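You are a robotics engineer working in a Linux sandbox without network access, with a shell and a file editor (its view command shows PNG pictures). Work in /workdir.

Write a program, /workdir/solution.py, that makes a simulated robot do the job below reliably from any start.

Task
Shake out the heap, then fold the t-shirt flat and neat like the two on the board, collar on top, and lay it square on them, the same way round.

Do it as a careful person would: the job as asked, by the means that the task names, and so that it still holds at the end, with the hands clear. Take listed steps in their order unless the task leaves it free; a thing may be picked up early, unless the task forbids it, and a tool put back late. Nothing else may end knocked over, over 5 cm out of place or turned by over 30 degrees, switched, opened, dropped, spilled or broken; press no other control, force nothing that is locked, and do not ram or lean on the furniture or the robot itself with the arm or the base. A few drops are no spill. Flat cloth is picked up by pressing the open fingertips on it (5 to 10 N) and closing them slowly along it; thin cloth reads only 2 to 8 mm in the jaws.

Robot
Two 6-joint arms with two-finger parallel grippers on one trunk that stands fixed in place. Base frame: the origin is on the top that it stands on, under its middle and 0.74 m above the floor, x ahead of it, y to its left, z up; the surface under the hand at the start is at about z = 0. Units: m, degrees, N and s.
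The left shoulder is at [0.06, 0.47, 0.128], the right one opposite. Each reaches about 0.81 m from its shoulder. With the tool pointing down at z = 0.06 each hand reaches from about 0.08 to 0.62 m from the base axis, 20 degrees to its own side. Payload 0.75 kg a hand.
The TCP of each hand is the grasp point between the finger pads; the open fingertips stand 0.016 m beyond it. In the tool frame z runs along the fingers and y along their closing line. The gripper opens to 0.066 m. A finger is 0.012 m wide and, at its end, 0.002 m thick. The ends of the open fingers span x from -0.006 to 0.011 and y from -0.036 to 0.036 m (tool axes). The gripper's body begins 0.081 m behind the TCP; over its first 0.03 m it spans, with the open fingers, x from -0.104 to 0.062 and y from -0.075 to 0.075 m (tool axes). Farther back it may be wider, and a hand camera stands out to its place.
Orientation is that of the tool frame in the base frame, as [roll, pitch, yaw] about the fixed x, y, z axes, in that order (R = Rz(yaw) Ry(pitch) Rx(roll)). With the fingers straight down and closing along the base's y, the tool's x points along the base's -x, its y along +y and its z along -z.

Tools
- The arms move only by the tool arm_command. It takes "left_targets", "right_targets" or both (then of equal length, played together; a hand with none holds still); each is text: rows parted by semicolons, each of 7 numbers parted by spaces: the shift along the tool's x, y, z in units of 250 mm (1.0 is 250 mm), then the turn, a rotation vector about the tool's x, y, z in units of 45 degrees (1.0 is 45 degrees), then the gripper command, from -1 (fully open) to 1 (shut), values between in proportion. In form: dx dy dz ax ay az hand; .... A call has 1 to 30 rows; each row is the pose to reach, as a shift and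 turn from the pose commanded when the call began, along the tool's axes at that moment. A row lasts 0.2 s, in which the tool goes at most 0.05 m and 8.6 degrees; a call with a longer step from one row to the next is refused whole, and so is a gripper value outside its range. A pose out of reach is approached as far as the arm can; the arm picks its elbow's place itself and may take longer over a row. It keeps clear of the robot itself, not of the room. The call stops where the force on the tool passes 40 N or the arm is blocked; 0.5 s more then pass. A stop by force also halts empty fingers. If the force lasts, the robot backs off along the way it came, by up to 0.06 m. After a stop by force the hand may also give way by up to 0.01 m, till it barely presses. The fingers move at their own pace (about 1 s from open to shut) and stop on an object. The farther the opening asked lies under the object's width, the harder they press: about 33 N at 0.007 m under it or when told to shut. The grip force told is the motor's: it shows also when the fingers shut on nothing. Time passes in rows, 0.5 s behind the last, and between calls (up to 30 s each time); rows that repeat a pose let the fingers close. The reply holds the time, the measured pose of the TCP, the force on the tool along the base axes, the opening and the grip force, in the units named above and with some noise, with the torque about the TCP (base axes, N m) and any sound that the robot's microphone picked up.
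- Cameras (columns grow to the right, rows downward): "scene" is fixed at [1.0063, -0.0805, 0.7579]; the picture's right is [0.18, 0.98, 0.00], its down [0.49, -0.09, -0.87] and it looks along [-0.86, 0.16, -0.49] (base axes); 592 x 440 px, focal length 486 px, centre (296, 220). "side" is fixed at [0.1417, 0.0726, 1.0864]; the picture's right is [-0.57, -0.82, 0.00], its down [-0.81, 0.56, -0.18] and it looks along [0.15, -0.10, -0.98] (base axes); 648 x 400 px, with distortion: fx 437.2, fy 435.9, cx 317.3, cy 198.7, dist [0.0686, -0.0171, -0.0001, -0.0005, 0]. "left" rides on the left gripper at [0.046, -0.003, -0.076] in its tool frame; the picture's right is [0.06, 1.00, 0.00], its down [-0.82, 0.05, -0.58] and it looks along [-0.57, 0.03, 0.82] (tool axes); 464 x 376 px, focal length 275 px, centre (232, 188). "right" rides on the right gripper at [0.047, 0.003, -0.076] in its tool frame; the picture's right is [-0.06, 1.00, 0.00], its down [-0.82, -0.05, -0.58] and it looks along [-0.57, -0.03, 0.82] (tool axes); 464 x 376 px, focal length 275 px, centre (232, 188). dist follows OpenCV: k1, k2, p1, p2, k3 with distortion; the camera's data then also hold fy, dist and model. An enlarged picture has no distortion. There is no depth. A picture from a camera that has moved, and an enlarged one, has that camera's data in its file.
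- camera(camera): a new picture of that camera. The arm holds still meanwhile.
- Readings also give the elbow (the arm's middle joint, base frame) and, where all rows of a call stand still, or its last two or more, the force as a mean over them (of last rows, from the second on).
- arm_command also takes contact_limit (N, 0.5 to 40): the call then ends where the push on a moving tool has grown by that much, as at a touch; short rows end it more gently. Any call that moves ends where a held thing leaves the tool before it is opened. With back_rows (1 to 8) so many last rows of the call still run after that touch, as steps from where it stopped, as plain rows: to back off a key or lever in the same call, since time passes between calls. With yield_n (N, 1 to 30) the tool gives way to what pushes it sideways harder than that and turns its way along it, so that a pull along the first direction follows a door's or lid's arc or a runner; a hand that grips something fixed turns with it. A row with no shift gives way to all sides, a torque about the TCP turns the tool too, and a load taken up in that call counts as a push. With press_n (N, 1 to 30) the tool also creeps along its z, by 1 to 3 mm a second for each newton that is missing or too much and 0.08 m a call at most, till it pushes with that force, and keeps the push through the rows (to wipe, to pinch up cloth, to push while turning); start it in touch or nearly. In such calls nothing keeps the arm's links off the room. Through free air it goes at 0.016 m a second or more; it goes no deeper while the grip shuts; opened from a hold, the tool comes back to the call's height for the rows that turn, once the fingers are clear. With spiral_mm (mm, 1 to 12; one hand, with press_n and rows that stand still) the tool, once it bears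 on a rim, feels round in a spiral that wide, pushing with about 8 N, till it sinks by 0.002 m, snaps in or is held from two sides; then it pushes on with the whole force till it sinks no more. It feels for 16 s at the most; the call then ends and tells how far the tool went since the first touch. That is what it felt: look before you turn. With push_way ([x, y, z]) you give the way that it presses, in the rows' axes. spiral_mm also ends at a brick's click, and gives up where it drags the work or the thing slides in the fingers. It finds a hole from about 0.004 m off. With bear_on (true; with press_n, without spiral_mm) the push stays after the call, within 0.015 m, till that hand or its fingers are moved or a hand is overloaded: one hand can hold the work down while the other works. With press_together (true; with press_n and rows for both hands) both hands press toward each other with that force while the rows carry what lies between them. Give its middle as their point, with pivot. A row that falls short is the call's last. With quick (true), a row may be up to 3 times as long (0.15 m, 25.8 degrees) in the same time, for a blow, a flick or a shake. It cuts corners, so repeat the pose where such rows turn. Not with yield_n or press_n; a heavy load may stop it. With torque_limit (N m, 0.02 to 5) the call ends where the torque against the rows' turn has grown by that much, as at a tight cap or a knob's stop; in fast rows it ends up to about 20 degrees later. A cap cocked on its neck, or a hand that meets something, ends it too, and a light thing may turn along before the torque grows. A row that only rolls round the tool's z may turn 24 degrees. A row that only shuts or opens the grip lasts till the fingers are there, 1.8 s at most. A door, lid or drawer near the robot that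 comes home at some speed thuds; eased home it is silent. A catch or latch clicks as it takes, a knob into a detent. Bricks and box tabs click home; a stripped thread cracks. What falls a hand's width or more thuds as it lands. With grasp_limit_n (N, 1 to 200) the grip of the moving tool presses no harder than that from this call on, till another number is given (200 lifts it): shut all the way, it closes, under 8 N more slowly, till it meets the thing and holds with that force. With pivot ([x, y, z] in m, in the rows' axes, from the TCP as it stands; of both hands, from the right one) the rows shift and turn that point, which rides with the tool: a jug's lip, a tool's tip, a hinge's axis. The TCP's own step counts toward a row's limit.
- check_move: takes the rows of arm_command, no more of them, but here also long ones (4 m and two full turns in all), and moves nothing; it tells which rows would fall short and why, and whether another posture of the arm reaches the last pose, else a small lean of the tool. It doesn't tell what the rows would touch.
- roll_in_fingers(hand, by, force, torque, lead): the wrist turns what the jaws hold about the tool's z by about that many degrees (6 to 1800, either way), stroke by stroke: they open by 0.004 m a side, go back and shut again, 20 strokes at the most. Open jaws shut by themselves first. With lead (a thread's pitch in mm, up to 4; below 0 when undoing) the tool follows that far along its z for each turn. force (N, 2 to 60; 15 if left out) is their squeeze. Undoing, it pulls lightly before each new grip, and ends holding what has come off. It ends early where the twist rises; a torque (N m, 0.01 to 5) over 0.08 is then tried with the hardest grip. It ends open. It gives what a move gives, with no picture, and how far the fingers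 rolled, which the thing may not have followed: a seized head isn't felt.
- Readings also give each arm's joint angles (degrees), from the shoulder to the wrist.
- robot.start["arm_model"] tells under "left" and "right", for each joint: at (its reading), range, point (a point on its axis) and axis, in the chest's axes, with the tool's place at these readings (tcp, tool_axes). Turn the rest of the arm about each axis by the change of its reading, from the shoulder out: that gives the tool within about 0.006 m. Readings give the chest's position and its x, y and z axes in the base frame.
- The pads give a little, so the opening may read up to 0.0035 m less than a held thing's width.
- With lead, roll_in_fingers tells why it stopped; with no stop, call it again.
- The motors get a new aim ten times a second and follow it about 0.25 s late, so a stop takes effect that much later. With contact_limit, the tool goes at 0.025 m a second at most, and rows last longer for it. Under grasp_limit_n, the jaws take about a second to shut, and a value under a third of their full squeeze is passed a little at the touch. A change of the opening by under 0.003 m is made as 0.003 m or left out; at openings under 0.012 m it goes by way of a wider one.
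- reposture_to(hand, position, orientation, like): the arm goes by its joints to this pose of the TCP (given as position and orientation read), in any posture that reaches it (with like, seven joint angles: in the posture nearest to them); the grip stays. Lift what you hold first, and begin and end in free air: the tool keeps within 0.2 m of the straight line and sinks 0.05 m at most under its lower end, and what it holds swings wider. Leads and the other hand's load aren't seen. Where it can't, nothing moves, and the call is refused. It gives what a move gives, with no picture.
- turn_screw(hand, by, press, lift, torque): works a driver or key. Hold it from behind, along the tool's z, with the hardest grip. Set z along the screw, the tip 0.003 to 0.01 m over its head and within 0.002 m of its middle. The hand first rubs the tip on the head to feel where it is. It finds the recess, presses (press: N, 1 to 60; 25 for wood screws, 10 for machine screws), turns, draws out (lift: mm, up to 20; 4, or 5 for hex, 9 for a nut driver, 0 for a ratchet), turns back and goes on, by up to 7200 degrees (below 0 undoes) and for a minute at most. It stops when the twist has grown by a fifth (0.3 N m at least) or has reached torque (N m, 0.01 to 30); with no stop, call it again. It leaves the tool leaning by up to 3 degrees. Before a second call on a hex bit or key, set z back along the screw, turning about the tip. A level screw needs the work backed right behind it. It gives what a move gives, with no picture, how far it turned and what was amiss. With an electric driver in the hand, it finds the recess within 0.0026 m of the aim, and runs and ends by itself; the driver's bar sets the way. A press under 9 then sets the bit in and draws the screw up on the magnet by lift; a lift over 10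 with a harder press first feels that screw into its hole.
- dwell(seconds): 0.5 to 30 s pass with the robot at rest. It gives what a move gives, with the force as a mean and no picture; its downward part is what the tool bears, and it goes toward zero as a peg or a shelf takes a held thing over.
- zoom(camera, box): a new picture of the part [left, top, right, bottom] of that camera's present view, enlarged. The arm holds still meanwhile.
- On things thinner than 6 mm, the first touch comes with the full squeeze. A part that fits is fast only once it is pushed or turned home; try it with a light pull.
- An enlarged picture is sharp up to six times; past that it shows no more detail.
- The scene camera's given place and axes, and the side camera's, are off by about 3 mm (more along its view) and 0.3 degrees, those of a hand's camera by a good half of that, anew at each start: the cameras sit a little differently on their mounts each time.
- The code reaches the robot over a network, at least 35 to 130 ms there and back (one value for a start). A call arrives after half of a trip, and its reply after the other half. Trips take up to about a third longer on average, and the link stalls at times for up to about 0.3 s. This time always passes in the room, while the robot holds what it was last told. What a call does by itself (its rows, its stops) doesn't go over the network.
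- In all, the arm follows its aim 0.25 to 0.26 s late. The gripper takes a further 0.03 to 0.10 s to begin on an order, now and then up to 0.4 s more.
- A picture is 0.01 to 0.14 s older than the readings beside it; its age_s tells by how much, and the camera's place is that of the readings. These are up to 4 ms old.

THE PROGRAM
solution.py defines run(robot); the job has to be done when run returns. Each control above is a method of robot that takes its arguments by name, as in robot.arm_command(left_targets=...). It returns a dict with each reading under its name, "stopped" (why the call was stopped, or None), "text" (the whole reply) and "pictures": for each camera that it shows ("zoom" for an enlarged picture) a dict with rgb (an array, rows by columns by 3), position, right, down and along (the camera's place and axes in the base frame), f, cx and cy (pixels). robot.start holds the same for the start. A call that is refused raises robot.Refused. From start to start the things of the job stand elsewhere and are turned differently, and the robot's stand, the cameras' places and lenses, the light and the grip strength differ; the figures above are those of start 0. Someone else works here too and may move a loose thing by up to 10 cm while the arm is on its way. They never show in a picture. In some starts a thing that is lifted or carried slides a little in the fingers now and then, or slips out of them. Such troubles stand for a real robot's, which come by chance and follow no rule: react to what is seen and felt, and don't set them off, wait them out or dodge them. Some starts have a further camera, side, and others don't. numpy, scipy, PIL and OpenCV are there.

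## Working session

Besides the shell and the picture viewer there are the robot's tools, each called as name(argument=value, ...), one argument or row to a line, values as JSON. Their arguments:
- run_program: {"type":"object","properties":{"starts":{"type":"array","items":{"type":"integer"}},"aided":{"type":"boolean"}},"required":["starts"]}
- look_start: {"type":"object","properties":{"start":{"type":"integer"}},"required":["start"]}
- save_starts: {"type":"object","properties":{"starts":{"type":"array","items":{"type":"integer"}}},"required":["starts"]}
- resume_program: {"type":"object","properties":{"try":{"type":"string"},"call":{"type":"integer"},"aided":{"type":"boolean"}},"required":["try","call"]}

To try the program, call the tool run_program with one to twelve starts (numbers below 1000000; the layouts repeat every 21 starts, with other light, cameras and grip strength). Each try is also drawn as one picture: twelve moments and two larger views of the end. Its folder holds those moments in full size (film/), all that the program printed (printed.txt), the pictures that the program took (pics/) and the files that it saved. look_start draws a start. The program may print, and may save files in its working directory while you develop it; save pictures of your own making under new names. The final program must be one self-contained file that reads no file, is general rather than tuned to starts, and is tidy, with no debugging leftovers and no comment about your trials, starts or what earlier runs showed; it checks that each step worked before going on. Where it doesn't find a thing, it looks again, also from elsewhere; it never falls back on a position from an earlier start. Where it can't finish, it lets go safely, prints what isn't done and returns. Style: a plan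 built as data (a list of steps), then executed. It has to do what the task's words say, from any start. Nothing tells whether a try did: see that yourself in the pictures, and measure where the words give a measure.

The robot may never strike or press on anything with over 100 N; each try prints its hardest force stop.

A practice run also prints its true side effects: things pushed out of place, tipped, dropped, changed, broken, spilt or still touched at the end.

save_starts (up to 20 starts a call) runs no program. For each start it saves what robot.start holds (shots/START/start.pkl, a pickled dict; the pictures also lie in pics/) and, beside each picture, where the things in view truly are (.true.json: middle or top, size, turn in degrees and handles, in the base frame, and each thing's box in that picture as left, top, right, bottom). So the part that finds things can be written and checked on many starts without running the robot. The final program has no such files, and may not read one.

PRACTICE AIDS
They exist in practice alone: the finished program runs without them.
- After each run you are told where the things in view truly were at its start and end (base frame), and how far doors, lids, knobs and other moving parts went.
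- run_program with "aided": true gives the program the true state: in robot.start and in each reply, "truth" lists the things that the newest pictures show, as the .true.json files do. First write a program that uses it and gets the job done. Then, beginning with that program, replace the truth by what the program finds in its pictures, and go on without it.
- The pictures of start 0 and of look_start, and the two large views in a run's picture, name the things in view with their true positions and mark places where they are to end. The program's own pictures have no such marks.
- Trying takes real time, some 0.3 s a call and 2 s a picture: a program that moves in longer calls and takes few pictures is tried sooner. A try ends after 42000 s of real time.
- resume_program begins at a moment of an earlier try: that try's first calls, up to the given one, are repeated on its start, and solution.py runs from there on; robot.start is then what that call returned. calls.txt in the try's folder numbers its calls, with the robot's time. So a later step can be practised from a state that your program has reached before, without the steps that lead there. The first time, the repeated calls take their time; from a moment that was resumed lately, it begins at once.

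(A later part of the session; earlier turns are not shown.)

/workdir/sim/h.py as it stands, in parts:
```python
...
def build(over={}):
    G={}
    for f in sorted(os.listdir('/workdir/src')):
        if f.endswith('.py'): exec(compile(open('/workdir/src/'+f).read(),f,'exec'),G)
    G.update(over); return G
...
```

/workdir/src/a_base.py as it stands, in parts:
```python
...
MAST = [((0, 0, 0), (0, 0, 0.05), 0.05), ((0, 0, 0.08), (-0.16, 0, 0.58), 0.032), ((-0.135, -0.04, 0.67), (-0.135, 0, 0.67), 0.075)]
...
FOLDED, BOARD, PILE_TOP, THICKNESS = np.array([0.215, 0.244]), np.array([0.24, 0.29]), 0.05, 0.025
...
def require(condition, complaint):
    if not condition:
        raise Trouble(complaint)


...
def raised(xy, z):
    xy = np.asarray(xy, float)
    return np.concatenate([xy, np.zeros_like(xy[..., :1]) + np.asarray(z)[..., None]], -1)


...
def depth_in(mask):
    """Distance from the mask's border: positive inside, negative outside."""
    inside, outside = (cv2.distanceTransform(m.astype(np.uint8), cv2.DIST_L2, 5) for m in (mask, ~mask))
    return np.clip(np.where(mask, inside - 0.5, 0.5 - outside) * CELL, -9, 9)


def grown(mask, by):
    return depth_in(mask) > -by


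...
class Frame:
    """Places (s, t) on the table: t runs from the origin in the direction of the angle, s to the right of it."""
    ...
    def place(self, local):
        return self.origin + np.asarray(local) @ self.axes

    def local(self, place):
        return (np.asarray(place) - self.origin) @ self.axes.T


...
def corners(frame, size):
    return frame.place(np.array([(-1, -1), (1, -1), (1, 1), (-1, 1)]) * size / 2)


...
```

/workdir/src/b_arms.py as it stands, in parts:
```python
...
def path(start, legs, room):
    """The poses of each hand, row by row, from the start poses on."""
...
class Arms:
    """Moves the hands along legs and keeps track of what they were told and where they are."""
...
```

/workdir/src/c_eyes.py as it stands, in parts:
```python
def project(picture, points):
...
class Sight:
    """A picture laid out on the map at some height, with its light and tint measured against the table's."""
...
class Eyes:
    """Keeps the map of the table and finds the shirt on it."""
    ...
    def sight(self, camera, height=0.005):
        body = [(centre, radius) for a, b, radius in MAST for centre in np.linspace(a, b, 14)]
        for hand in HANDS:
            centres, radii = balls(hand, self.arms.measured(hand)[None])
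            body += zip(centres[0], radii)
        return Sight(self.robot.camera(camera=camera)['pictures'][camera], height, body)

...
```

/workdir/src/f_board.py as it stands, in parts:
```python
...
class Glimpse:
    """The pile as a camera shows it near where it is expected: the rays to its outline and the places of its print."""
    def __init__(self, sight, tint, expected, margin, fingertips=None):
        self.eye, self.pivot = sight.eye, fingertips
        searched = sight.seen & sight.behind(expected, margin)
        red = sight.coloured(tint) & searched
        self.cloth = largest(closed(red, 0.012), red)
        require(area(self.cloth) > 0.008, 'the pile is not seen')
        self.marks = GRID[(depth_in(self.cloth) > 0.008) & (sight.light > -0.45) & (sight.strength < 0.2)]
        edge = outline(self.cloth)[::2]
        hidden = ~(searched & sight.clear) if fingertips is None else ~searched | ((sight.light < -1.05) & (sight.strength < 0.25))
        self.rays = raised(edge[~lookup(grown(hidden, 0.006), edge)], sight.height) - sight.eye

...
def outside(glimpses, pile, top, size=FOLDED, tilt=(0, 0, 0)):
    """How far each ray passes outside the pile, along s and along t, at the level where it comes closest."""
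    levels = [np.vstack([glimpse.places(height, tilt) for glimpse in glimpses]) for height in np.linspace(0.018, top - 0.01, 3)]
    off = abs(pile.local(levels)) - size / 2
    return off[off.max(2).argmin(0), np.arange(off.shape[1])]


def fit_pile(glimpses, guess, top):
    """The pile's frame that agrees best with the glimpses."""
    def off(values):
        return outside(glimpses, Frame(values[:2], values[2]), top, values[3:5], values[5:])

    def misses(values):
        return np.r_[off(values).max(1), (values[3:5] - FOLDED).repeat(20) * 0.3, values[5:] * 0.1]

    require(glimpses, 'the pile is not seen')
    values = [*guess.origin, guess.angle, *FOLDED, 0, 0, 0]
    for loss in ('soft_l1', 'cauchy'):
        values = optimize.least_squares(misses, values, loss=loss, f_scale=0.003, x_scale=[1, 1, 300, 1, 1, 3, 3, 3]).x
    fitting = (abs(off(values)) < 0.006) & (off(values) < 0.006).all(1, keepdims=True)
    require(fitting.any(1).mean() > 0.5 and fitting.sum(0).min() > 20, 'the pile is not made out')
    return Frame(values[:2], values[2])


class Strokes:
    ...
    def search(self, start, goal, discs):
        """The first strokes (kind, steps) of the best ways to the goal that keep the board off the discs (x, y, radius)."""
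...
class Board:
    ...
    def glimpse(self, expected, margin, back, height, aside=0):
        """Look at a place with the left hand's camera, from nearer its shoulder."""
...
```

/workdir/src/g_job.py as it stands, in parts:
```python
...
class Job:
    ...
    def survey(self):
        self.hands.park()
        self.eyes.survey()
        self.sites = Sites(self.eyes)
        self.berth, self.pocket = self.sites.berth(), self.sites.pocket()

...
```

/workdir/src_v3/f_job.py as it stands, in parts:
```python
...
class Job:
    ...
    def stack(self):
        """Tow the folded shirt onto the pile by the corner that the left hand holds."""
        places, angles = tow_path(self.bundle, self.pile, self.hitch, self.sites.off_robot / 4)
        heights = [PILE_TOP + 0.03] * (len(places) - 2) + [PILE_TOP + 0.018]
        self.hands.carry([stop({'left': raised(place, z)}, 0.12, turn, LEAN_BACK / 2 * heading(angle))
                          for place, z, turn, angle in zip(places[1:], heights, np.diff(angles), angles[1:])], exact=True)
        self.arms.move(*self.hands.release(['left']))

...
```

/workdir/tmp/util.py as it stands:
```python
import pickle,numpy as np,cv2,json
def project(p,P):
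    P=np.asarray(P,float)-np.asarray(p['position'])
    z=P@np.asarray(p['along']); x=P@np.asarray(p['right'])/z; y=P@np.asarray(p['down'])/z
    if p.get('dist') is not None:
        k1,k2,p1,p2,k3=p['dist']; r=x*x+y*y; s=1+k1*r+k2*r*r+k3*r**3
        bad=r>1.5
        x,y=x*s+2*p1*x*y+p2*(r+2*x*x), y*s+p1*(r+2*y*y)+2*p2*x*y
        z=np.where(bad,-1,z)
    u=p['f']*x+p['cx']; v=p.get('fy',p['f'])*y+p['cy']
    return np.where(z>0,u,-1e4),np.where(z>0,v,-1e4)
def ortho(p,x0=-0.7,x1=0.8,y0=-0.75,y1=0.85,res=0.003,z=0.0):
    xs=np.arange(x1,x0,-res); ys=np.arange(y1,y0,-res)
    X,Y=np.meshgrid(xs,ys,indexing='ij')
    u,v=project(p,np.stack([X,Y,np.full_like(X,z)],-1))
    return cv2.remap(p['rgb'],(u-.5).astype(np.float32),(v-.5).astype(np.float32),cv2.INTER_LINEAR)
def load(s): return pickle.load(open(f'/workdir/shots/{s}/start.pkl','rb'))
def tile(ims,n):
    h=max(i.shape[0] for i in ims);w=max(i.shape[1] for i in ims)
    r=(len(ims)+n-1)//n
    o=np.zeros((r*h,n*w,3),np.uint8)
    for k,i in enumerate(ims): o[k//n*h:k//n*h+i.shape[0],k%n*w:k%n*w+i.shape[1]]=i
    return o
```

run_program(
  starts=[0,2,4,5,8,13,15,16,18,20,1,3],
  aided=true,
)

```text
start 0: the program ran to its end; ended at 104 s after 94 calls; force stops 0; side effects: shirt board was pushed out of place; picture: runs/011_start0/film.png
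truly, at the start (base frame, m): junior t-shirt middle [-0.008, -0.164, 0.035], its own corners (two of the hem, then the upper outer ends) [[-0.068, -0.217, 0.002], [-0.027, -0.151, 0.001], [0.073, -0.221, 0.001], [-0.102, -0.155, 0.003]], the middle of its top edge [0.094, -0.136, 0.002], 17% lying open; shirt tub middle [0.428, -0.277, 0.045], turned 36.0 degrees
truly, at the end (base frame, m): junior t-shirt middle [-0.008, -0.164, 0.035], its own corners (two of the hem, then the upper outer ends) [[-0.068, -0.217, 0.002], [-0.027, -0.151, 0.001], [0.073, -0.221, 0.001], [-0.102, -0.155, 0.003]], the middle of its top edge [0.094, -0.136, 0.002], 17% lying open; shirt tub middle [0.428, -0.277, 0.045], turned 36.0 degrees
variant {}
Done.
t=104 calls=94 wall=7 min

start 2: the program ran to its end; ended at 219 s after 196 calls; force stops 0; side effects: shirt board was pushed out of place; shirt pile was pushed out of place; picture: runs/011_start2/film.png
truly, at the start (base frame, m): junior t-shirt middle [0.027, -0.199, 0.035], its own corners (two of the hem, then the upper outer ends) [[-0.033, -0.253, 0.002], [0.008, -0.186, 0.001], [0.109, -0.256, 0.001], [-0.067, -0.19, 0.003]], the middle of its top edge [0.13, -0.172, 0.002], 17% lying open; shirt tub middle [0.463, -0.283, 0.045], turned 43.0 degrees
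truly, at the end (base frame, m): junior t-shirt middle [0.027, -0.199, 0.035], its own corners (two of the hem, then the upper outer ends) [[-0.033, -0.253, 0.002], [0.008, -0.186, 0.001], [0.109, -0.256, 0.001], [-0.067, -0.19, 0.003]], the middle of its top edge [0.13, -0.172, 0.002], 17% lying open; shirt tub middle [0.463, -0.283, 0.045], turned 43.0 degrees
variant {}
solution.py:877: RuntimeWarning: Mean of empty slice.
  require(fitting.any(1).mean() > 0.5 and fitting.sum(0).min() > 20, 'the pile is not made out')
  ret = ret.dtype.type(ret / rcount)
t=194 n=173 Could not back: the board does not get to its place.
t=215 n=193 Could not back: there is no way to move the board.
t=215 n=193 Could not back: there is no way to move the board.
Not done: back.
t=219 calls=196 wall=12 min

start 4: the program ran to its end; ended at 96 s after 84 calls; force stops 3, the hardest at 50 N; side effects: none; picture: runs/011_start4/film.png
truly, at the start (base frame, m): junior t-shirt middle [-0.041, -0.155, 0.035], its own corners (two of the hem, then the upper outer ends) [[0.019, -0.101, 0.002], [-0.022, -0.167, 0.001], [-0.123, -0.097, 0.001], [0.053, -0.164, 0.003]], the middle of its top edge [-0.144, -0.182, 0.002], 17% lying open; shirt tub middle [0.355, -0.306, 0.045], turned 42.0 degrees
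truly, at the end (base frame, m): junior t-shirt middle [-0.041, -0.155, 0.035], its own corners (two of the hem, then the upper outer ends) [[0.019, -0.101, 0.002], [-0.022, -0.167, 0.001], [-0.123, -0.097, 0.001], [0.053, -0.164, 0.003]], the middle of its top edge [-0.144, -0.182, 0.002], 17% lying open; shirt tub middle [0.355, -0.306, 0.045], turned 42.0 degrees
variant {'PUSH_HEIGHT': 0.014}
t=85 n=74 Could not back: a move was stopped: stopped in row 3 (left hand): the force on the tool passed its limit at 49 N (the readings are from after the stop); the commanded pose is now the measured one.
t=89 n=77 Could not back: a move was stopped: stopped in row 3 (left hand): the force on the tool passed its limit at 48 N (the readings are from after the stop); the commanded pose is now the measured one.
t=93 n=80 Could not back: a move was stopped: stopped in row 3 (left hand): the force on the tool passed its limit at 50 N (the readings are from after the stop); the commanded pose is now the measured one.
Not done: back.
t=96 calls=84 wall=6 min

start 5: the program ran to its end; ended at 114 s after 95 calls; force stops 0; side effects: shirt board was pushed out of place; shirt pile was pushed out of place; picture: runs/011_start5/film.png
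truly, at the start (base frame, m): junior t-shirt middle [-0.041, -0.155, 0.035], its own corners (two of the hem, then the upper outer ends) [[0.019, -0.101, 0.002], [-0.022, -0.167, 0.001], [-0.123, -0.097, 0.001], [0.053, -0.164, 0.003]], the middle of its top edge [-0.144, -0.182, 0.002], 17% lying open; shirt tub middle [0.37, -0.245, 0.045], turned 48.0 degrees
truly, at the end (base frame, m): junior t-shirt middle [-0.041, -0.155, 0.035], its own corners (two of the hem, then the upper outer ends) [[0.019, -0.101, 0.002], [-0.022, -0.167, 0.001], [-0.123, -0.097, 0.001], [0.053, -0.164, 0.003]], the middle of its top edge [-0.144, -0.182, 0.002], 17% lying open; folded junior t-shirt middle [-0.417, 0.25, 0.031], turned -59.0 degrees; folded junior t-shirt middle [-0.388, 0.248, 0.01], turned -60.0 degrees; shirt tub middle [0.37, -0.245, 0.045], turned 48.0 degrees
variant {}
t=111 n=90 Could not back: a move fell short.
t=112 n=91 Could not back: a move fell short.
t=113 n=92 Could not back: a move fell short.
Not done: back.
t=114 calls=95 wall=7 min

start 8: the program ran to its end; ended at 186 s after 159 calls; force stops 0; side effects: shirt board was pushed out of place; shirt pile was pushed out of place; picture: runs/011_start8/film.png
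truly, at the start (base frame, m): junior t-shirt middle [0.027, -0.199, 0.035], its own corners (two of the hem, then the upper outer ends) [[-0.033, -0.253, 0.002], [0.008, -0.186, 0.001], [0.109, -0.256, 0.001], [-0.067, -0.19, 0.003]], the middle of its top edge [0.13, -0.172, 0.002], 17% lying open; shirt tub middle [0.458, -0.271, 0.045], turned 57.0 degrees
truly, at the end (base frame, m): junior t-shirt middle [0.027, -0.199, 0.035], its own corners (two of the hem, then the upper outer ends) [[-0.033, -0.253, 0.002], [0.008, -0.186, 0.001], [0.109, -0.256, 0.001], [-0.067, -0.19, 0.003]], the middle of its top edge [0.13, -0.172, 0.002], 17% lying open; shirt tub middle [0.458, -0.271, 0.045], turned 57.0 degrees
variant {'DRAG_FORCE': 5}
t=126 n=109 Could not back: a move fell short.
t=152 n=131 Could not back: a move fell short.
t=182 n=156 Could not back: a move fell short.
Not done: back.
t=186 calls=159 wall=10 min

start 13: the program ran to its end; ended at 160 s after 147 calls; force stops 0; side effects: shirt board was pushed out of place; picture: runs/011_start13/film.png
truly, at the start (base frame, m): junior t-shirt middle [0.027, -0.199, 0.035], its own corners (two of the hem, then the upper outer ends) [[-0.033, -0.253, 0.002], [0.008, -0.186, 0.001], [0.109, -0.256, 0.001], [-0.067, -0.19, 0.003]], the middle of its top edge [0.13, -0.172, 0.002], 17% lying open; shirt tub middle [0.421, -0.289, 0.045], turned 22.0 degrees
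truly, at the end (base frame, m): junior t-shirt middle [0.027, -0.199, 0.035], its own corners (two of the hem, then the upper outer ends) [[-0.033, -0.253, 0.002], [0.008, -0.186, 0.001], [0.109, -0.256, 0.001], [-0.067, -0.19, 0.003]], the middle of its top edge [0.13, -0.172, 0.002], 17% lying open; shirt tub middle [0.421, -0.289, 0.045], turned 22.0 degrees
variant {'PUSH_HEIGHT': 0.03}
t=96 n=87 Could not fetch: the board does not get to its place.
Done.
t=160 calls=147 wall=9 min

start 15: the program ran to its end; ended at 108 s after 96 calls; force stops 0; side effects: shirt board was pushed out of place; picture: runs/011_start15/film.png
truly, at the start (base frame, m): junior t-shirt middle [0.027, -0.199, 0.035], its own corners (two of the hem, then the upper outer ends) [[-0.033, -0.253, 0.002], [0.008, -0.186, 0.001], [0.109, -0.256, 0.001], [-0.067, -0.19, 0.003]], the middle of its top edge [0.13, -0.172, 0.002], 17% lying open; shirt tub middle [0.475, -0.32, 0.045], turned 38.0 degrees
truly, at the end (base frame, m): junior t-shirt middle [0.027, -0.199, 0.035], its own corners (two of the hem, then the upper outer ends) [[-0.033, -0.253, 0.002], [0.008, -0.186, 0.001], [0.109, -0.256, 0.001], [-0.067, -0.19, 0.003]], the middle of its top edge [0.13, -0.172, 0.002], 17% lying open; shirt tub middle [0.475, -0.32, 0.045], turned 38.0 degrees
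variant {'DRAG_FORCE': 5}
Done.
t=108 calls=96 wall=7 min

start 16: the program ran to its end; ended at 118 s after 97 calls; force stops 0; side effects: shirt board was pushed out of place; shirt pile was pushed out of place; picture: runs/011_start16/film.png
truly, at the start (base frame, m): junior t-shirt middle [-0.041, -0.155, 0.035], its own corners (two of the hem, then the upper outer ends) [[0.019, -0.101, 0.002], [-0.022, -0.167, 0.001], [-0.123, -0.097, 0.001], [0.053, -0.164, 0.003]], the middle of its top edge [-0.144, -0.182, 0.002], 17% lying open; shirt tub middle [0.395, -0.258, 0.045], turned 40.0 degrees
truly, at the end (base frame, m): junior t-shirt middle [-0.041, -0.155, 0.035], its own corners (two of the hem, then the upper outer ends) [[0.019, -0.101, 0.002], [-0.022, -0.167, 0.001], [-0.123, -0.097, 0.001], [0.053, -0.164, 0.003]], the middle of its top edge [-0.144, -0.182, 0.002], 17% lying open; folded junior t-shirt middle [-0.272, 0.309, 0.036], turned -52.0 degrees; folded junior t-shirt middle [-0.273, 0.309, 0.015], turned -52.0 degrees; shirt board middle [-0.034, 0.214, 0.005], turned -100.0 degrees; shirt tub middle [0.395, -0.258, 0.045], turned 40.0 degrees
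variant {}
t=114 n=92 Could not back: a move fell short.
t=115 n=93 Could not back: a move fell short.
t=116 n=94 Could not back: a move fell short.
Not done: back.
t=117 calls=97 wall=8 min

start 18: the program ran to its end; ended at 200 s after 164 calls; force stops 0; side effects: shirt board was pushed out of place; picture: runs/011_start18/film.png
truly, at the start (base frame, m): junior t-shirt middle [-0.041, -0.155, 0.035], its own corners (two of the hem, then the upper outer ends) [[0.019, -0.101, 0.002], [-0.022, -0.167, 0.001], [-0.123, -0.097, 0.001], [0.053, -0.164, 0.003]], the middle of its top edge [-0.144, -0.182, 0.002], 17% lying open; shirt tub middle [0.341, -0.228, 0.045], turned 42.0 degrees
truly, at the end (base frame, m): junior t-shirt middle [-0.041, -0.155, 0.035], its own corners (two of the hem, then the upper outer ends) [[0.019, -0.101, 0.002], [-0.022, -0.167, 0.001], [-0.123, -0.097, 0.001], [0.053, -0.164, 0.003]], the middle of its top edge [-0.144, -0.182, 0.002], 17% lying open; shirt tub middle [0.341, -0.228, 0.045], turned 42.0 degrees
variant {}
t=96 n=79 Could not fetch: the board does not get to its place.
Done.
t=199 calls=164 wall=12 min

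start 20: the program ran to its end; ended at 83 s after 70 calls; force stops 0; side effects: shirt board was pushed out of place; picture: runs/011_start20/film.png
truly, at the start (base frame, m): junior t-shirt middle [-0.041, -0.155, 0.035], its own corners (two of the hem, then the upper outer ends) [[0.019, -0.101, 0.002], [-0.022, -0.167, 0.001], [-0.123, -0.097, 0.001], [0.053, -0.164, 0.003]], the middle of its top edge [-0.144, -0.182, 0.002], 17% lying open; shirt tub middle [0.368, -0.259, 0.045], turned 44.0 degrees
truly, at the end (base frame, m): junior t-shirt middle [-0.041, -0.155, 0.035], its own corners (two of the hem, then the upper outer ends) [[0.019, -0.101, 0.002], [-0.022, -0.167, 0.001], [-0.123, -0.097, 0.001], [0.053, -0.164, 0.003]], the middle of its top edge [-0.144, -0.182, 0.002], 17% lying open; shirt tub middle [0.368, -0.259, 0.045], turned 44.0 degrees
variant {'PUSH_HEIGHT': 0.014}
t=79 n=67 Could not back: there is no way to move the board.
t=79 n=67 Could not back: there is no way to move the board.
t=79 n=67 Could not back: there is no way to move the board.
Not done: back.
t=82 calls=70 wall=5 min

start 1: the program ran to its end; ended at 71 s after 59 calls; force stops 0; side effects: shirt board was pushed out of place; picture: runs/011_start1/film.png
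truly, at the start (base frame, m): junior t-shirt middle [0.027, -0.199, 0.035], its own corners (two of the hem, then the upper outer ends) [[-0.033, -0.253, 0.002], [0.008, -0.186, 0.001], [0.109, -0.256, 0.001], [-0.067, -0.19, 0.003]], the middle of its top edge [0.13, -0.172, 0.002], 17% lying open; shirt tub middle [0.446, -0.274, 0.045], turned 38.0 degrees
truly, at the end (base frame, m): junior t-shirt middle [-0.117, 0.209, 0.078], its own corners (two of the hem, then the upper outer ends) [[-0.06, 0.122, 0.052], [-0.105, 0.192, 0.06], [-0.031, 0.202, 0.051], [-0.089, 0.114, 0.056]], the middle of its top edge [-0.058, 0.297, 0.052], 18% lying open; folded junior t-shirt middle [-0.103, 0.194, 0.04], turned -6.0 degrees; folded junior t-shirt middle [-0.106, 0.192, 0.019], turned -8.0 degrees; shirt board middle [-0.126, 0.209, 0.005], turned -30.0 degrees; shirt tub middle [0.446, -0.274, 0.045], turned 38.0 degrees
variant {'HEAP': True}
TIME UP
t=71 calls=59 wall=10 min

start 3: the program ran to its end; ended at 124 s after 100 calls; force stops 0; side effects: shirt board was pushed out of place; picture: runs/011_start3/film.png
truly, at the start (base frame, m): junior t-shirt middle [0.027, -0.199, 0.035], its own corners (two of the hem, then the upper outer ends) [[-0.033, -0.253, 0.002], [0.008, -0.186, 0.001], [0.109, -0.256, 0.001], [-0.067, -0.19, 0.003]], the middle of its top edge [0.13, -0.172, 0.002], 17% lying open; shirt tub middle [0.436, -0.32, 0.045], turned 59.0 degrees
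truly, at the end (base frame, m): junior t-shirt middle [-0.108, 0.21, 0.079], its own corners (two of the hem, then the upper outer ends) [[-0.068, 0.116, 0.052], [-0.097, 0.173, 0.056], [-0.014, 0.206, 0.052], [-0.149, 0.135, 0.054]], the middle of its top edge [-0.017, 0.273, 0.052], 17% lying open; folded junior t-shirt middle [-0.112, 0.21, 0.04], turned -103.0 degrees; folded junior t-shirt middle [-0.113, 0.214, 0.019], turned -104.0 degrees; shirt board middle [-0.111, 0.211, 0.005], turned -103.0 degrees; shirt tub middle [0.436, -0.32, 0.045], turned 59.0 degrees
variant {'HEAP': True}
TIME UP
t=124 calls=100 wall=13 min
```

```bash
cd /workdir
for n in 0 13 18 3; do echo "-- $n"; grep -E "PILE|STROKE|^==" runs/011_start$n/log.txt | sed 's/  PILE n=[0-9]* /P/; s/  STROKE /S/; s/, /,/g; s/\.0\]/]/g; s/\.0,/,/g; s/0\././g' | awk '/== back/{exit} {printf "%s %s", $0, (/^S/?"=> ":"\n")}' | cut -c1-170; done
```

```text
-- 0
== look the table over t=0 n=0 
== fetch t=1 n=3 
P[-.316,.132] 29.0 | err [-18,-6] 0 | err [-14,-7] 1 | err [-18,-6] 1 
S(-.00,.09) 345x7 -> [-.183,.167] 23.2 => P[-.162,.168] 26.3 | err [-7,-8] 1 | err [-3,-9] 3 | err [-5,-6] 2 
S(-.07,.00) 345x4 -> [-.096,.171] 15.1 => P[-.079,.181] 17.1 
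S(-.07,.00) 0x6 -> [.017,.195] -.3 => P[.026,.191] 4.4 
S(.07,.09) 210x2 -> [.001,.181] -2.3 => P[-.019,.172] -2.2 
S(-.00,-.09) 30x2 -> [.016,.185] -5.4 => P[.041,.195] -6.3 
S(.07,.00) 210x1 -> [.026,.187] -8.8 => P[.009,.179] -8.4 
-- 13
== look the table over t=0 n=0 
== fetch t=1 n=3 
P[-.283,.044] 59.8 | err [-5,-28] 3 | err [-1,-27] 4 | err [-6,-28] 3 
S(-.07,.09) 345x9 -> [-.184,.141] 33.6 => P[-.149,.135] 44.7 | err [2,-30] 5 | err [6,-30] 6 | err [3,-29] 6 
S(-.07,-.09) 60x3 -> [-.159,.173] 34.2 => P[-.166,.196] 32.2 | err [0,-26] 1 | err [4,-26] 3 | err [0,-24] 2 
S(-.00,.09) 270x3 -> [-.145,.156] 22.6 => P[-.11,.135] 24.3 | err [22,-21] 3 | err [26,-23] 4 | err [23,-21] 3 
S(-.07,-.09) 45x3 -> [-.092,.169] 13.7 => P[-.101,.219] 1.5 
S(-.07,-.09) 330x2 -> [-.065,.203] 9.3 => P[-.048,.193] 12.0 
S(-.07,.00) 345x5 -> [.032,.174] -2.0 => P[.03,.166] -1.8 
S(-.00,-.09) 135x1 -> [.016,.177] -4.1 => P[.003,.194] -5.4 
S(-.07,-.09) 315x1 -> [.016,.179] -5.0 => P[.033,.163] -5.7 
S(-.07,-.09) 150x1 -> [.018,.176] -5.0 => P[-.002,.188] -5.5 
== fetch t=96 n=87 
P[-.002,.188] -5.5 
S(-.00,.00) 345x1 -> [.017,.181] -5.5 => P[.027,.173] -6.3 
-- 18
== look the table over t=0 n=0 
== fetch t=1 n=3 
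P[-.235,.241] 47.1 | err [20,12] -1 | err [24,13] 0 | err [19,13] -1 
S(-.00,.09) 285x9 -> [-.126,.159] 19.2 => P[-.138,.134] 22.0 
S(-.07,.09) 0x4 -> [-.077,.168] 12.9 => P[-.071,.183] 11.3 
S(-.07,.09) 345x6 -> [.022,.183] -6.2 => P[.036,.17] -3.2 
S(.07,.09) 165x1 -> [.019,.178] -4.7 => P[-.004,.19] -5.1 
S(-.00,.00) 345x1 -> [.014,.183] -5.1 => P[.037,.172] -4.5 
S(-.00,.00) 165x1 -> [.018,.179] -4.5 => P[-.004,.19] -5.1 
S(-.00,.00) 345x1 -> [.015,.183] -5.1 => P[.035,.171] -4.5 
S(-.00,.00) 165x1 -> [.016,.178] -4.5 => P[-.009,.19] -5.2 
S(-.00,.00) 345x1 -> [.01,.183] -5.2 => P[.033,.172] -4.5 
== fetch t=96 n=79 
P[.033,.172] -4.6 
S(-.00,.00) 165x1 -> [.015,.178] -4.6 => P[-.007,.188] -5.3 
S(-.00,.00) 345x1 -> [.012,.181] -5.3 => P[.035,.17] -4.9 
S(-.00,.00) 165x1 -> [.017,.177] -4.9 => P[-.006,.186] -5.5 
S(-.00,-.09) 345x1 -> [.013,.18] -4.6 => P[.035,.169] -4.7 
S(-.00,.00) 150x1 -> [.019,.181] -4.7 => P[-.005,.193] -5.6 
S(-.00,.00) 330x1 -> [.011,.181] -5.6 => P[.028,.169] -5.2 
-- 3
== look the table over t=0 n=0 
== fetch t=1 n=3 
P[-.187,.182] 3.3 | err [30,30] -8 | err [34,29] -7 | err [30,30] -8 
S(-.07,.00) 315x3 -> [-.137,.16] 24.1 => P[-.171,.135] 3.9 
S(-.07,.00) 0x5 -> [-.097,.168] 16.4 => P[-.079,.182] 17.1 
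S(-.07,-.09) 45x2 -> [-.065,.203] 1.0 => P[-.058,.219] 11.5 
S(-.07,.00) 330x5 -> [.016,.175] -1.1 => P[.029,.165] 2.8 
S(-.00,-.09) 135x2 -> [0,.186] -1.8 => P[-.017,.206] -5.9 
S(.07,.09) 330x2 -> [.014,.181] -4.6 => P[.029,.162] -3.4 
S(-.07,-.09) 120x1 -> [.019,.178] -4.6 => P[.002,.2] -7.9 
S(-.07,-.09) 300x1 -> [.011,.184] -6.7 => P[.021,.165] -4.8 
S(.06,.12) 154x1 -> [.004,.175] -4.8 => P[.004,.175] -4.8 
S(-.00,.12) 180x5 -> [-.096,.183] -4.8 => P[-.096,.183] -4.8 
```

```bash
cd /workdir; ls runs/011_start13/pics | head -24 | tr '\n' ' '; cat runs/011_start13/pics/$(ls runs/011_start13/pics | grep left | grep json | sed -n 3p); echo; grep -B7 -A3 "STOP=" runs/011_start4/log.txt | head -22 | cut -c1-200; for n in 0 2 4 5 8 13 15 16 18 20 1 3; do grep -m1 PILE runs/011_start$n/log.txt | cut -c1-64; done
```

```text
000_left.json 000_left.png 000_right.json 000_right.png 000_scene.json 000_scene.png 000_side.json 000_side.png 002_side.json 002_side.png 003_scene.json 003_scene.png 004_side.json 004_side.png 005_scene.json 005_scene.png 007_left.json 007_left.png 009_left.json 009_left.png 012_left.json 012_left.png 014_left.json 014_left.png {"position": [-0.1421, 0.2442, 0.3565], "right": [0.7905, -0.6119, 0.0273], "down": [-0.5673, -0.7145, 0.4096], "along": [-0.2311, -0.3392, -0.9119], "f": 275.4, "cx": 232.0, "cy": 188.0, "age_s": 0.028}
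     TRUTH {"own_corners": [[0.019, -0.101, 0.002], [-0.022, -0.167, 0.001], [-0.123, -0.097, 0.001], [0.053, -0.164, 0.003]], "neck": [-0.144, -0.182, 0.002], "top_z": 0.126, "lies_open": 0.17}
     l aim=[-0.118, 0.261, 0.044] [18.0, 13.0, 35.0] got=[-0.12, 0.258, 0.046] [18.0, 13.0, 36.0]
[73 t=83.8 w=334 cpu=0.00] arm_command put_back/bring/stroke left_targets=3
     l p=[-0.1117, 0.2614, 0.0277] o=[180.0, 22.1, 12.0] F=[-1.5, 0.0, 2.7] op=0.0659 gf=0.1 q=[117, -9, 0, 146, 33, 33, -77]
     TEXT left joints allow a turn about the tool's z of: [90.0, -250.0]
     TRUTH {"own_corners": [[0.019, -0.101, 0.002], [-0.022, -0.167, 0.001], [-0.123, -0.097, 0.001], [0.053, -0.164, 0.003]], "neck": [-0.144, -0.182, 0.002], "top_z": 0.126, "lies_open": 0.17}
     l aim=[-0.117, 0.264, 0.012] [18.0, 13.0, 35.0] got=[-0.118, 0.26, 0.013] [18.0, 13.0, 36.0]
[74 t=84.8 w=338 cpu=0.00] arm_command put_back/bring/stroke left_targets=9 STOP=stopped in row 3 (left hand): the force on the tool passed its limit at 49 N (the readings are from after the stop); th
     l p=[-0.1137, 0.259, 0.0266] o=[-179.2, 21.4, 14.7] F=[-1.0, -1.2, 0.0] op=0.0659 gf=0.1 q=[118, -8, 0, 145, 31, 32, -73]
     TEXT left joints allow a turn about the tool's z of: [100.0, -250.0] | stops so far: 1, the hardest at 49 N | stopped in row 3 (left hand): the force on the tool passed its limit at 49 N (the rea
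     TRUTH {"own_corners": [[0.019, -0.101, 0.002], [-0.022, -0.167, 0.001], [-0.123, -0.097, 0.001], [0.053, -0.164, 0.003]], "neck": [-0.144, -0.182, 0.002], "top_z": 0.126, "lies_open": 0.17}
--
     TRUTH {"own_corners": [[0.019, -0.101, 0.002], [-0.022, -0.167, 0.001], [-0.123, -0.097, 0.001], [0.053, -0.164, 0.003]], "neck": [-0.144, -0.182, 0.002], "top_z": 0.126, "lies_open": 0.17}
     l aim=[-0.118, 0.261, 0.044] [18.0, 13.0, 35.0] got=[-0.117, 0.259, 0.047] [18.0, 13.0, 36.0]
[76 t=87.7 w=348 cpu=0.00] arm_command put_back/bring/stroke left_targets=3
     l p=[-0.1119, 0.2598, 0.0282] o=[179.6, 22.3, 12.8] F=[-0.1, -0.9, 2.1] op=0.0659 gf=0.1 q=[117, -9, 0, 146, 33, 32, -76]
     TEXT left joints allow a turn about the tool's z of: [90.0, -250.0] | stops so far: 1, the hardest at 49 N
     TRUTH {"own_corners": [[0.019, -0.101, 0.002], [-0.022, -0.167, 0.001], [-0.123, -0.097, 0.001], [0.053, -0.164, 0.003]], "neck": [-0.144, -0.182, 0.002], "top_z": 0.126, "lies_open": 0.17}
     l aim=[-0.12, 0.263, 0.011] [18.0, 13.0, 35.0] got=[-0.118, 0.258, 0.013] [18.0, 13.0, 35.0]
[77 t=88.8 w=352 cpu=0.00] arm_command put_back/bring/stroke left_targets=9 STOP=stopped in row 3 (left hand): the force on the tool passed its limit at 48 N (the readings are from after the stop); th
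     l p=[-0.1158, 0.259, 0.0263] o=[-179.7, 21.6, 14.8] F=[-0.5, 0.1, 0.4] op=0.0659 gf=0.1 q=[118, -8, 0, 146, 31, 32, -72]
     TEXT left joints allow a turn about the tool's z of: [100.0, -240.0] | stops so far: 2, the hardest at 49 N | stopped in row 3 (left hand): the force on the tool passed its limit at 48 N (the rea
  PILE n=15 [-0.316, 0.132] 29.0 | err [-18.0, -6.0] 0 | err [-1
  PILE n=15 [-0.237, 0.157] 57.3 | err [-17.0, -1.0] -1 | err [-
  PILE n=15 [-0.362, 0.145] 40.6 | err [-19.0, -3.0] -0 | err [-
  PILE n=15 [-0.34, 0.194] 48.4 | err [-26.0, -11.0] -3 | err [-
  PILE n=15 [-0.28, 0.064] 51.4 | err [-12.0, -22.0] 1 | err [-8
  PILE n=15 [-0.283, 0.044] 59.8 | err [-5.0, -28.0] 3 | err [-1
  PILE n=15 [-0.247, 0.086] 50.8 | err [-25.0, -20.0] 1 | err [-
  PILE n=15 [-0.286, 0.217] 69.9 | err [-16.0, -5.0] -3 | err [-
  PILE n=15 [-0.235, 0.241] 47.1 | err [20.0, 12.0] -1 | err [24
  PILE n=15 [-0.344, 0.208] 15.8 | err [-34.0, -12.0] -2 | err [
  PILE n=15 [-0.209, 0.192] 48.5 | err [6.0, 47.0] -5 | err [10.
  PILE n=15 [-0.187, 0.182] 30.3 | err [30.0, 30.0] -8 | err [34
```

```bash
cd /workdir/tmp; cat > gl.py <<'E'
import sys,os,re,json,glob,pickle; os.environ['OPENBLAS_NUM_THREADS']='1'; sys.path[:0]=['/workdir/sim']
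from h import build,tile
import numpy as np,cv2
G=build(); globals().update({k:v for k,v in G.items() if k[0]!='_'})
def pic(f):
    p=json.load(open(f)); p={k:np.array(v) if isinstance(v,list) else v for k,v in p.items()}; p['rgb']=cv2.imread(f[:-4]+'png')[...,::-1]; return p
def load(run,n):
    d=f'/workdir/runs/{run}_start{n}/'; L=open(d+'log.txt').read()
    m=re.search(r'PILE n=(\d+) \[(.*?)\] (\S+) \| err \[(.*?)\] (\S+)',L); o=np.array(eval(m[2]))-np.array(eval(m[4]))/1000; true=Frame(o,float(m[3])-float(m[5]))
    class Rob:
        start=pickle.load(open(f"/workdir/shots/{n}/start.pkl",'rb'))
        def camera(s,camera): return s.start
    r=Rob(); e=Eyes(r,Arms(r)); e.survey(); V=[]
    for f in sorted(glob.glob(d+'pics/*_left.json'))[1:6]:
        k=int(os.path.basename(f)[:3]); g=re.findall(r'got=\[(.*?)\]',L[:L.index(f'\n[{k} t=')])[-1]; V.append((pic(f),np.array(eval(g))))
    return true,e,V,d
if __name__=='__main__':
    ims=[]
    for n in map(int,sys.argv[1:]):
        true,e,V,d=load('011',n); out=[]
        for p,tip in V[1:]:
            g=Glimpse(Sight(p,.045,[]),e.tint,true,.1,tip)
            def res(v): return np.r_[outside([g],Frame(true.origin,true.angle),.05,FOLDED+v[3],v[:3]).max(1)]
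            f=optimize.least_squares(res,np.zeros(4),loss='soft_l1',f_scale=.002); out.append(f'{np.degrees(f.x[:3]).round(1)} {f.x[3]*1000:.0f} r{np.median(abs(f.fun))*1000:.1f}')
            im=p['rgb'].copy(); u,v=project(p,g.rays+g.eye); [cv2.circle(im,(int(a),int(b)),1,(0,255,0),-1) for a,b in zip(u,v)]
            u,v=project(p,raised(corners(true,FOLDED),.05)); cv2.polylines(im,[np.stack([u,v],1).astype('i4')],True,(255,255,0),1); ims.append(cv2.resize(im,None,fx=.62,fy=.62,interpolation=cv2.INTER_AREA))
        print(n,' | '.join(out))
    cv2.imwrite('o.png',tile(ims[:12],4)[...,::-1])
E
python gl.py 13 3 0 1 18 20 15 5
```

```text
13 [3.7 2.6 6.9] -16 r3.0 | [3.4 0.5 7.5] -28 r2.7 | [-1.4  2.7 11.7] 52 r0.9 | [4.9 3.9 7.8] -16 r2.3
3 [-1.8 -1.4  5.3] -11 r1.7 | [-0.9  6.4  0.2] 70 r0.8 | [ 6.  -0.1  6.5] -59 r2.3 | [-0.6 -1.   4.4] -10 r2.1
0 [ 2.3  2.7 -4.5] -14 r2.1 | [ 1.7  2.  -3.8] -20 r1.8 | [ 7.3  4.8 -1.6] -35 r2.5 | [ 2.3  2.3 -4.8] -17 r1.6
1 [-2.7  2.1  0. ] -3 r2.2 | [-3.1  2.1 -2.3] -10 r2.1 | [5.5 5.4 3.8] -53 r3.5 | [-2.   2.1 -1.2] -0 r1.7
18 [-0.3  2.5 -0.3] -7 r1.9 | [-0.6  1.5 -1.5] -20 r3.4 | [6.9 6.3 6.4] -34 r5.8 | [ 0.3  2.5 -0.8] -6 r2.4
20 [ 2.6 -3.   1.1] -19 r1.7 | [ 0.3 -4.5  1.5] -27 r2.1 | [ 5.2 -2.1  2. ] -22 r2.5 | [ 4.3 -3.7  0.7] -31 r1.9
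15 [ 4.1 -2.2  4.6] -15 r2.4 | [ 2.  -6.7  3.7] -31 r4.0 | [9.3 0.4 4.7] -46 r1.6 | [ 6.1 -2.1  5.6] -20 r2.3
5 [ 0.2  2.  -0. ] -13 r2.5 | [-1.4  0.3 -1.7] -26 r2.5 | [ 7.5  2.8 -1.9] -80 r2.0 | [-0.4  2.6 -0.5] -8 r2.3
```

View /workdir/tmp/o.png

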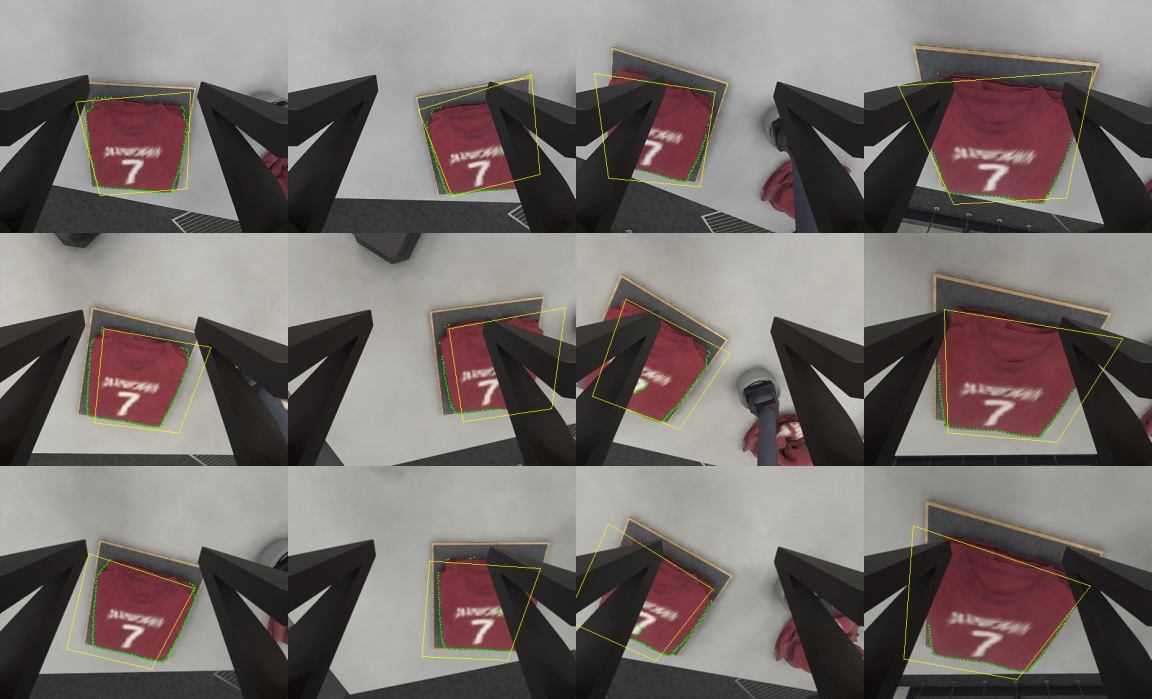

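```bash
cd /workdir; python - <<'E'
def sub(f,a,b):
    s=open('src/'+f).read(); assert a in s,(f,a); open('src/'+f,'w').write(s.replace(a,b,1))
sub('f_board.py',"""        hidden = ~(searched & sight.clear) if fingertips is None else ~searched | ((sight.light < -1.05) & (sight.strength < 0.25))
""","""        fingers = grown(depth_in((sight.light < -0.75) & (sight.strength < 0.25)) > 0.018, 0.022)
        hidden = ~searched | (~sight.clear if fingertips is None else fingers)
""")
sub('f_board.py',"""    require(glimpses, 'the pile is not seen')""","""    require(sum(len(glimpse.rays) for glimpse in glimpses) > 40, 'the pile is not seen')""")
E
cd tmp; cat > gl2.py <<'E'
from gl import *
E=[]
for n in (0,2,4,5,8,13,15,16,18,20,1,3):
    true,e,V,d=load('011',n); gs=[Glimpse(Sight(p,.045,[]),e.tint,true,.1,tip) for p,tip in V]; o=[]
    for sel in ([1],[1,4],[1,2,3,4]):
        try: f=fit_pile([gs[i] for i in sel],true,.05); o.append(f'{(true.local(f.origin)*1000).round()} {f.angle-true.angle:.0f}')
        except Trouble: o.append('x')
    fx=[]
    for c in('side','scene'):
        fs=sorted(glob.glob(d+f'pics/*_{c}.json'))[2]
        try: fx.append(Glimpse(Sight(pic(fs),.045,[(c,r) for a,b,r in MAST for c in np.linspace(a,b,14)]),e.tint,true,.05))
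        except Trouble: pass
    try: f=fit_pile(fx,true,.05); o.append(f'fixed {(true.local(f.origin)*1000).round()} {f.angle-true.angle:.0f}')
    except Trouble: o.append('fixed x')
    print(n,' | '.join(o))
E
python gl2.py; python gl.py 13 3 0
```

```text
0 [ 11. -25.] 6 | [  9. -12.] 4 | [-2. -8.] -1 | fixed [0. 1.] -4
2 [-14. -25.] -2 | [ 16. -23.] 5 | [ 6. 12.] -3 | fixed x
4 [-30. -29.] -2 | [ 31. -19.] 13 | [-14. -23.] -4 | fixed x
5 [ -9. -27.] -0 | [ -3. -18.] 3 | [-14. -12.] -3 | fixed [4. 2.] -0
8 [-11. -33.] -0 | [  8. -21.] 3 | [  2. -17.] 1 | fixed [-0.  8.] -1
13 [-31. -31.] -7 | [ 12. -26.] 4 | [  5. -23.] 2 | fixed [2. 2.] 1
15 [-29. -41.] -3 | [ 14. -29.] 6 | [  2. -29.] -1 | fixed [-13.  -0.] 0
16 [-13. -28.] -1 | [-18. -13.] -4 | [-12. -11.] -3 | fixed [5. 1.] -1
18 [ -6. -20.] 1 | [ 30. -11.] 10 | [10.  3.] -2 | fixed [2. 1.] -1
20 [-12. -49.] 1 | [ 26. -26.] 9 | [  9. -25.] -2 | fixed [-6. 18.] -2
1 [-7. -5.] 0 | [58. 10.] 19 | [ 2. 16.] -7 | fixed [-12. -13.] -1
3 [-33. -28.] -3 | [45.  8.] 16 | [-16.  -3.] -9 | fixed [-7. -8.] -3
13 [4.2 2.8 7.5] -20 r3.4 | [3.7 1.5 7.5] -23 r1.9 | [5.8 4.7 8.4] -24 r1.9 | [5.9 4.6 8.8] -24 r2.4
3 [-1.5 -1.3  5.5] -14 r1.7 | [-3.9 -1.8  2.6] -11 r2.1 | [ 2.  -0.9  7. ] -23 r2.0 | [-0.2 -0.9  4.5] -14 r1.8
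0 [ 2.7  2.8 -4.1] -17 r1.9 | [ 2.1  2.5 -4.3] -15 r1.6 | [ 5.1  4.1 -2.3] -22 r2.0 | [ 2.5  2.4 -4.7] -17 r1.5
```

View /workdir/tmp/o.png

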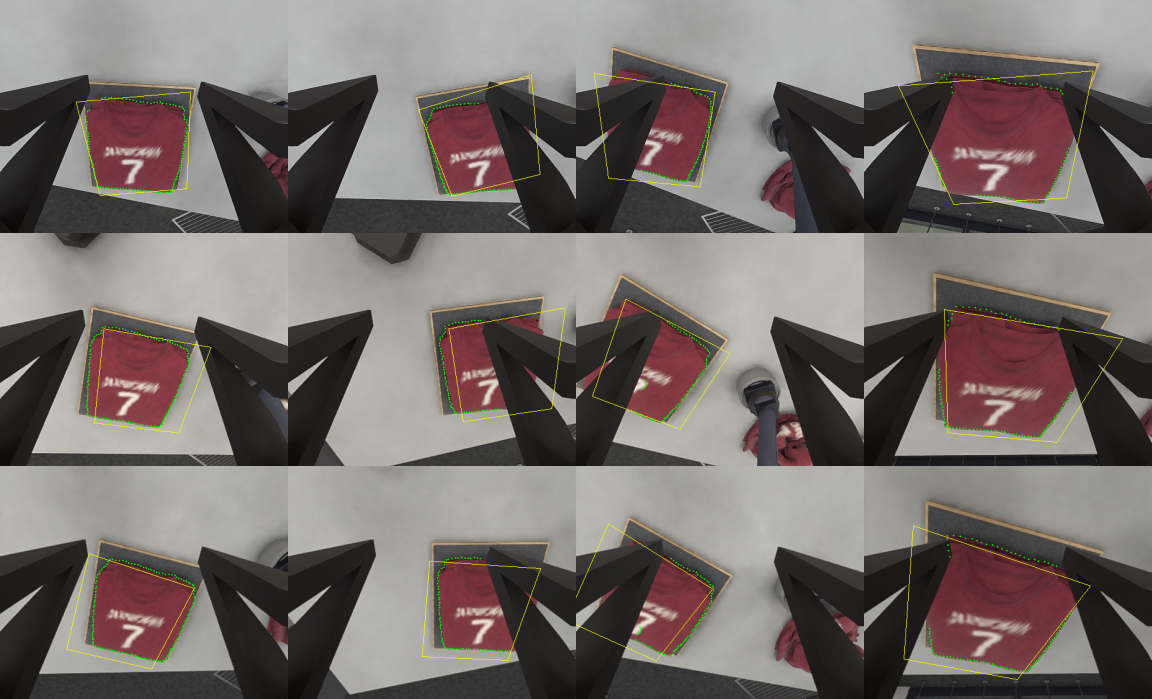

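```bash
cd /workdir/tmp; cat > gl3.py <<'E'
from gl import *
ims=[]
for n,k in ((18,None),(18,'bay'),(13,'bay'),(3,'bay'),(16,'bay')):
    true,e,V,d=load('011',n); L=open(d+'log.txt').read()
    if k:
        m=re.findall(r'PILE n=(\d+) \[(.*?)\] (\S+)\n',L[:L.index('== back')] if '== back' in L else L)[3 if n==3 else -1]; true=Frame(eval(m[1]),float(m[2])); f=d+f'pics/{int(m[0])-1:03d}_side.json'
    else: f=sorted(glob.glob(d+'pics/*_side.json'))[2]
    p=pic(f); g=np.arange(-.16,.16,.001); P=true.place(np.stack(np.meshgrid(g,g[::-1]),-1)); u,v=project(p,raised(P,.045))
    im=cv2.remap(p['rgb'],(u-.5).astype('f4'),(v-.5).astype('f4'),cv2.INTER_CUBIC); cv2.rectangle(im,(160-107,160-122),(160+107,160+122),(255,255,0),1); ims.append(im[:,20:-20]); print(p['position'])
cv2.imwrite('o.png',tile(ims,5)[...,::-1])
E
python gl3.py
```

```text
[ 0.1286 -0.0354  1.1016]Traceback (most recent call last):
  File "/workdir/tmp/gl3.py", line 8, in <module>
    p=pic(f); g=np.arange(-.16,.16,.001); P=true.place(np.stack(np.meshgrid(g,g[::-1]),-1)); u,v=project(p,raised(P,.045))
  File "/workdir/tmp/gl.py", line 6, in pic
    p=json.load(open(f)); p={k:np.array(v) if isinstance(v,list) else v for k,v in p.items()}; p['rgb']=cv2.imread(f[:-4]+'png')[...,::-1]; return p
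                ~~~~^^^
FileNotFoundError: [Errno 2] No such file or directory: '/workdir/runs/011_start18/pics/129_side.json'
```

```bash
cd /workdir/tmp; sed -i "s|; f=d+f'pics/{int(m\[0\])-1:03d}_side.json'|; f=d+f'pics/{int(m[0])-1:03d}_side.json'|; s|\[3 if n==3 else -1\]|[3]|" gl3.py; ls ../runs/011_start18/pics | grep -c png; ls ../runs/011_start18/pics | tail -2; python gl3.py && echo OK
```

```text
60
186_side.json
186_side.png
[ 0.1286 -0.0354  1.1016]Traceback (most recent call last):
  File "/workdir/tmp/gl3.py", line 8, in <module>
    p=pic(f); g=np.arange(-.16,.16,.001); P=true.place(np.stack(np.meshgrid(g,g[::-1]),-1)); u,v=project(p,raised(P,.045))
  File "/workdir/tmp/gl.py", line 6, in pic
    p=json.load(open(f)); p={k:np.array(v) if isinstance(v,list) else v for k,v in p.items()}; p['rgb']=cv2.imread(f[:-4]+'png')[...,::-1]; return p
                ~~~~^^^
FileNotFoundError: [Errno 2] No such file or directory: '/workdir/runs/011_start18/pics/036_side.json'
```

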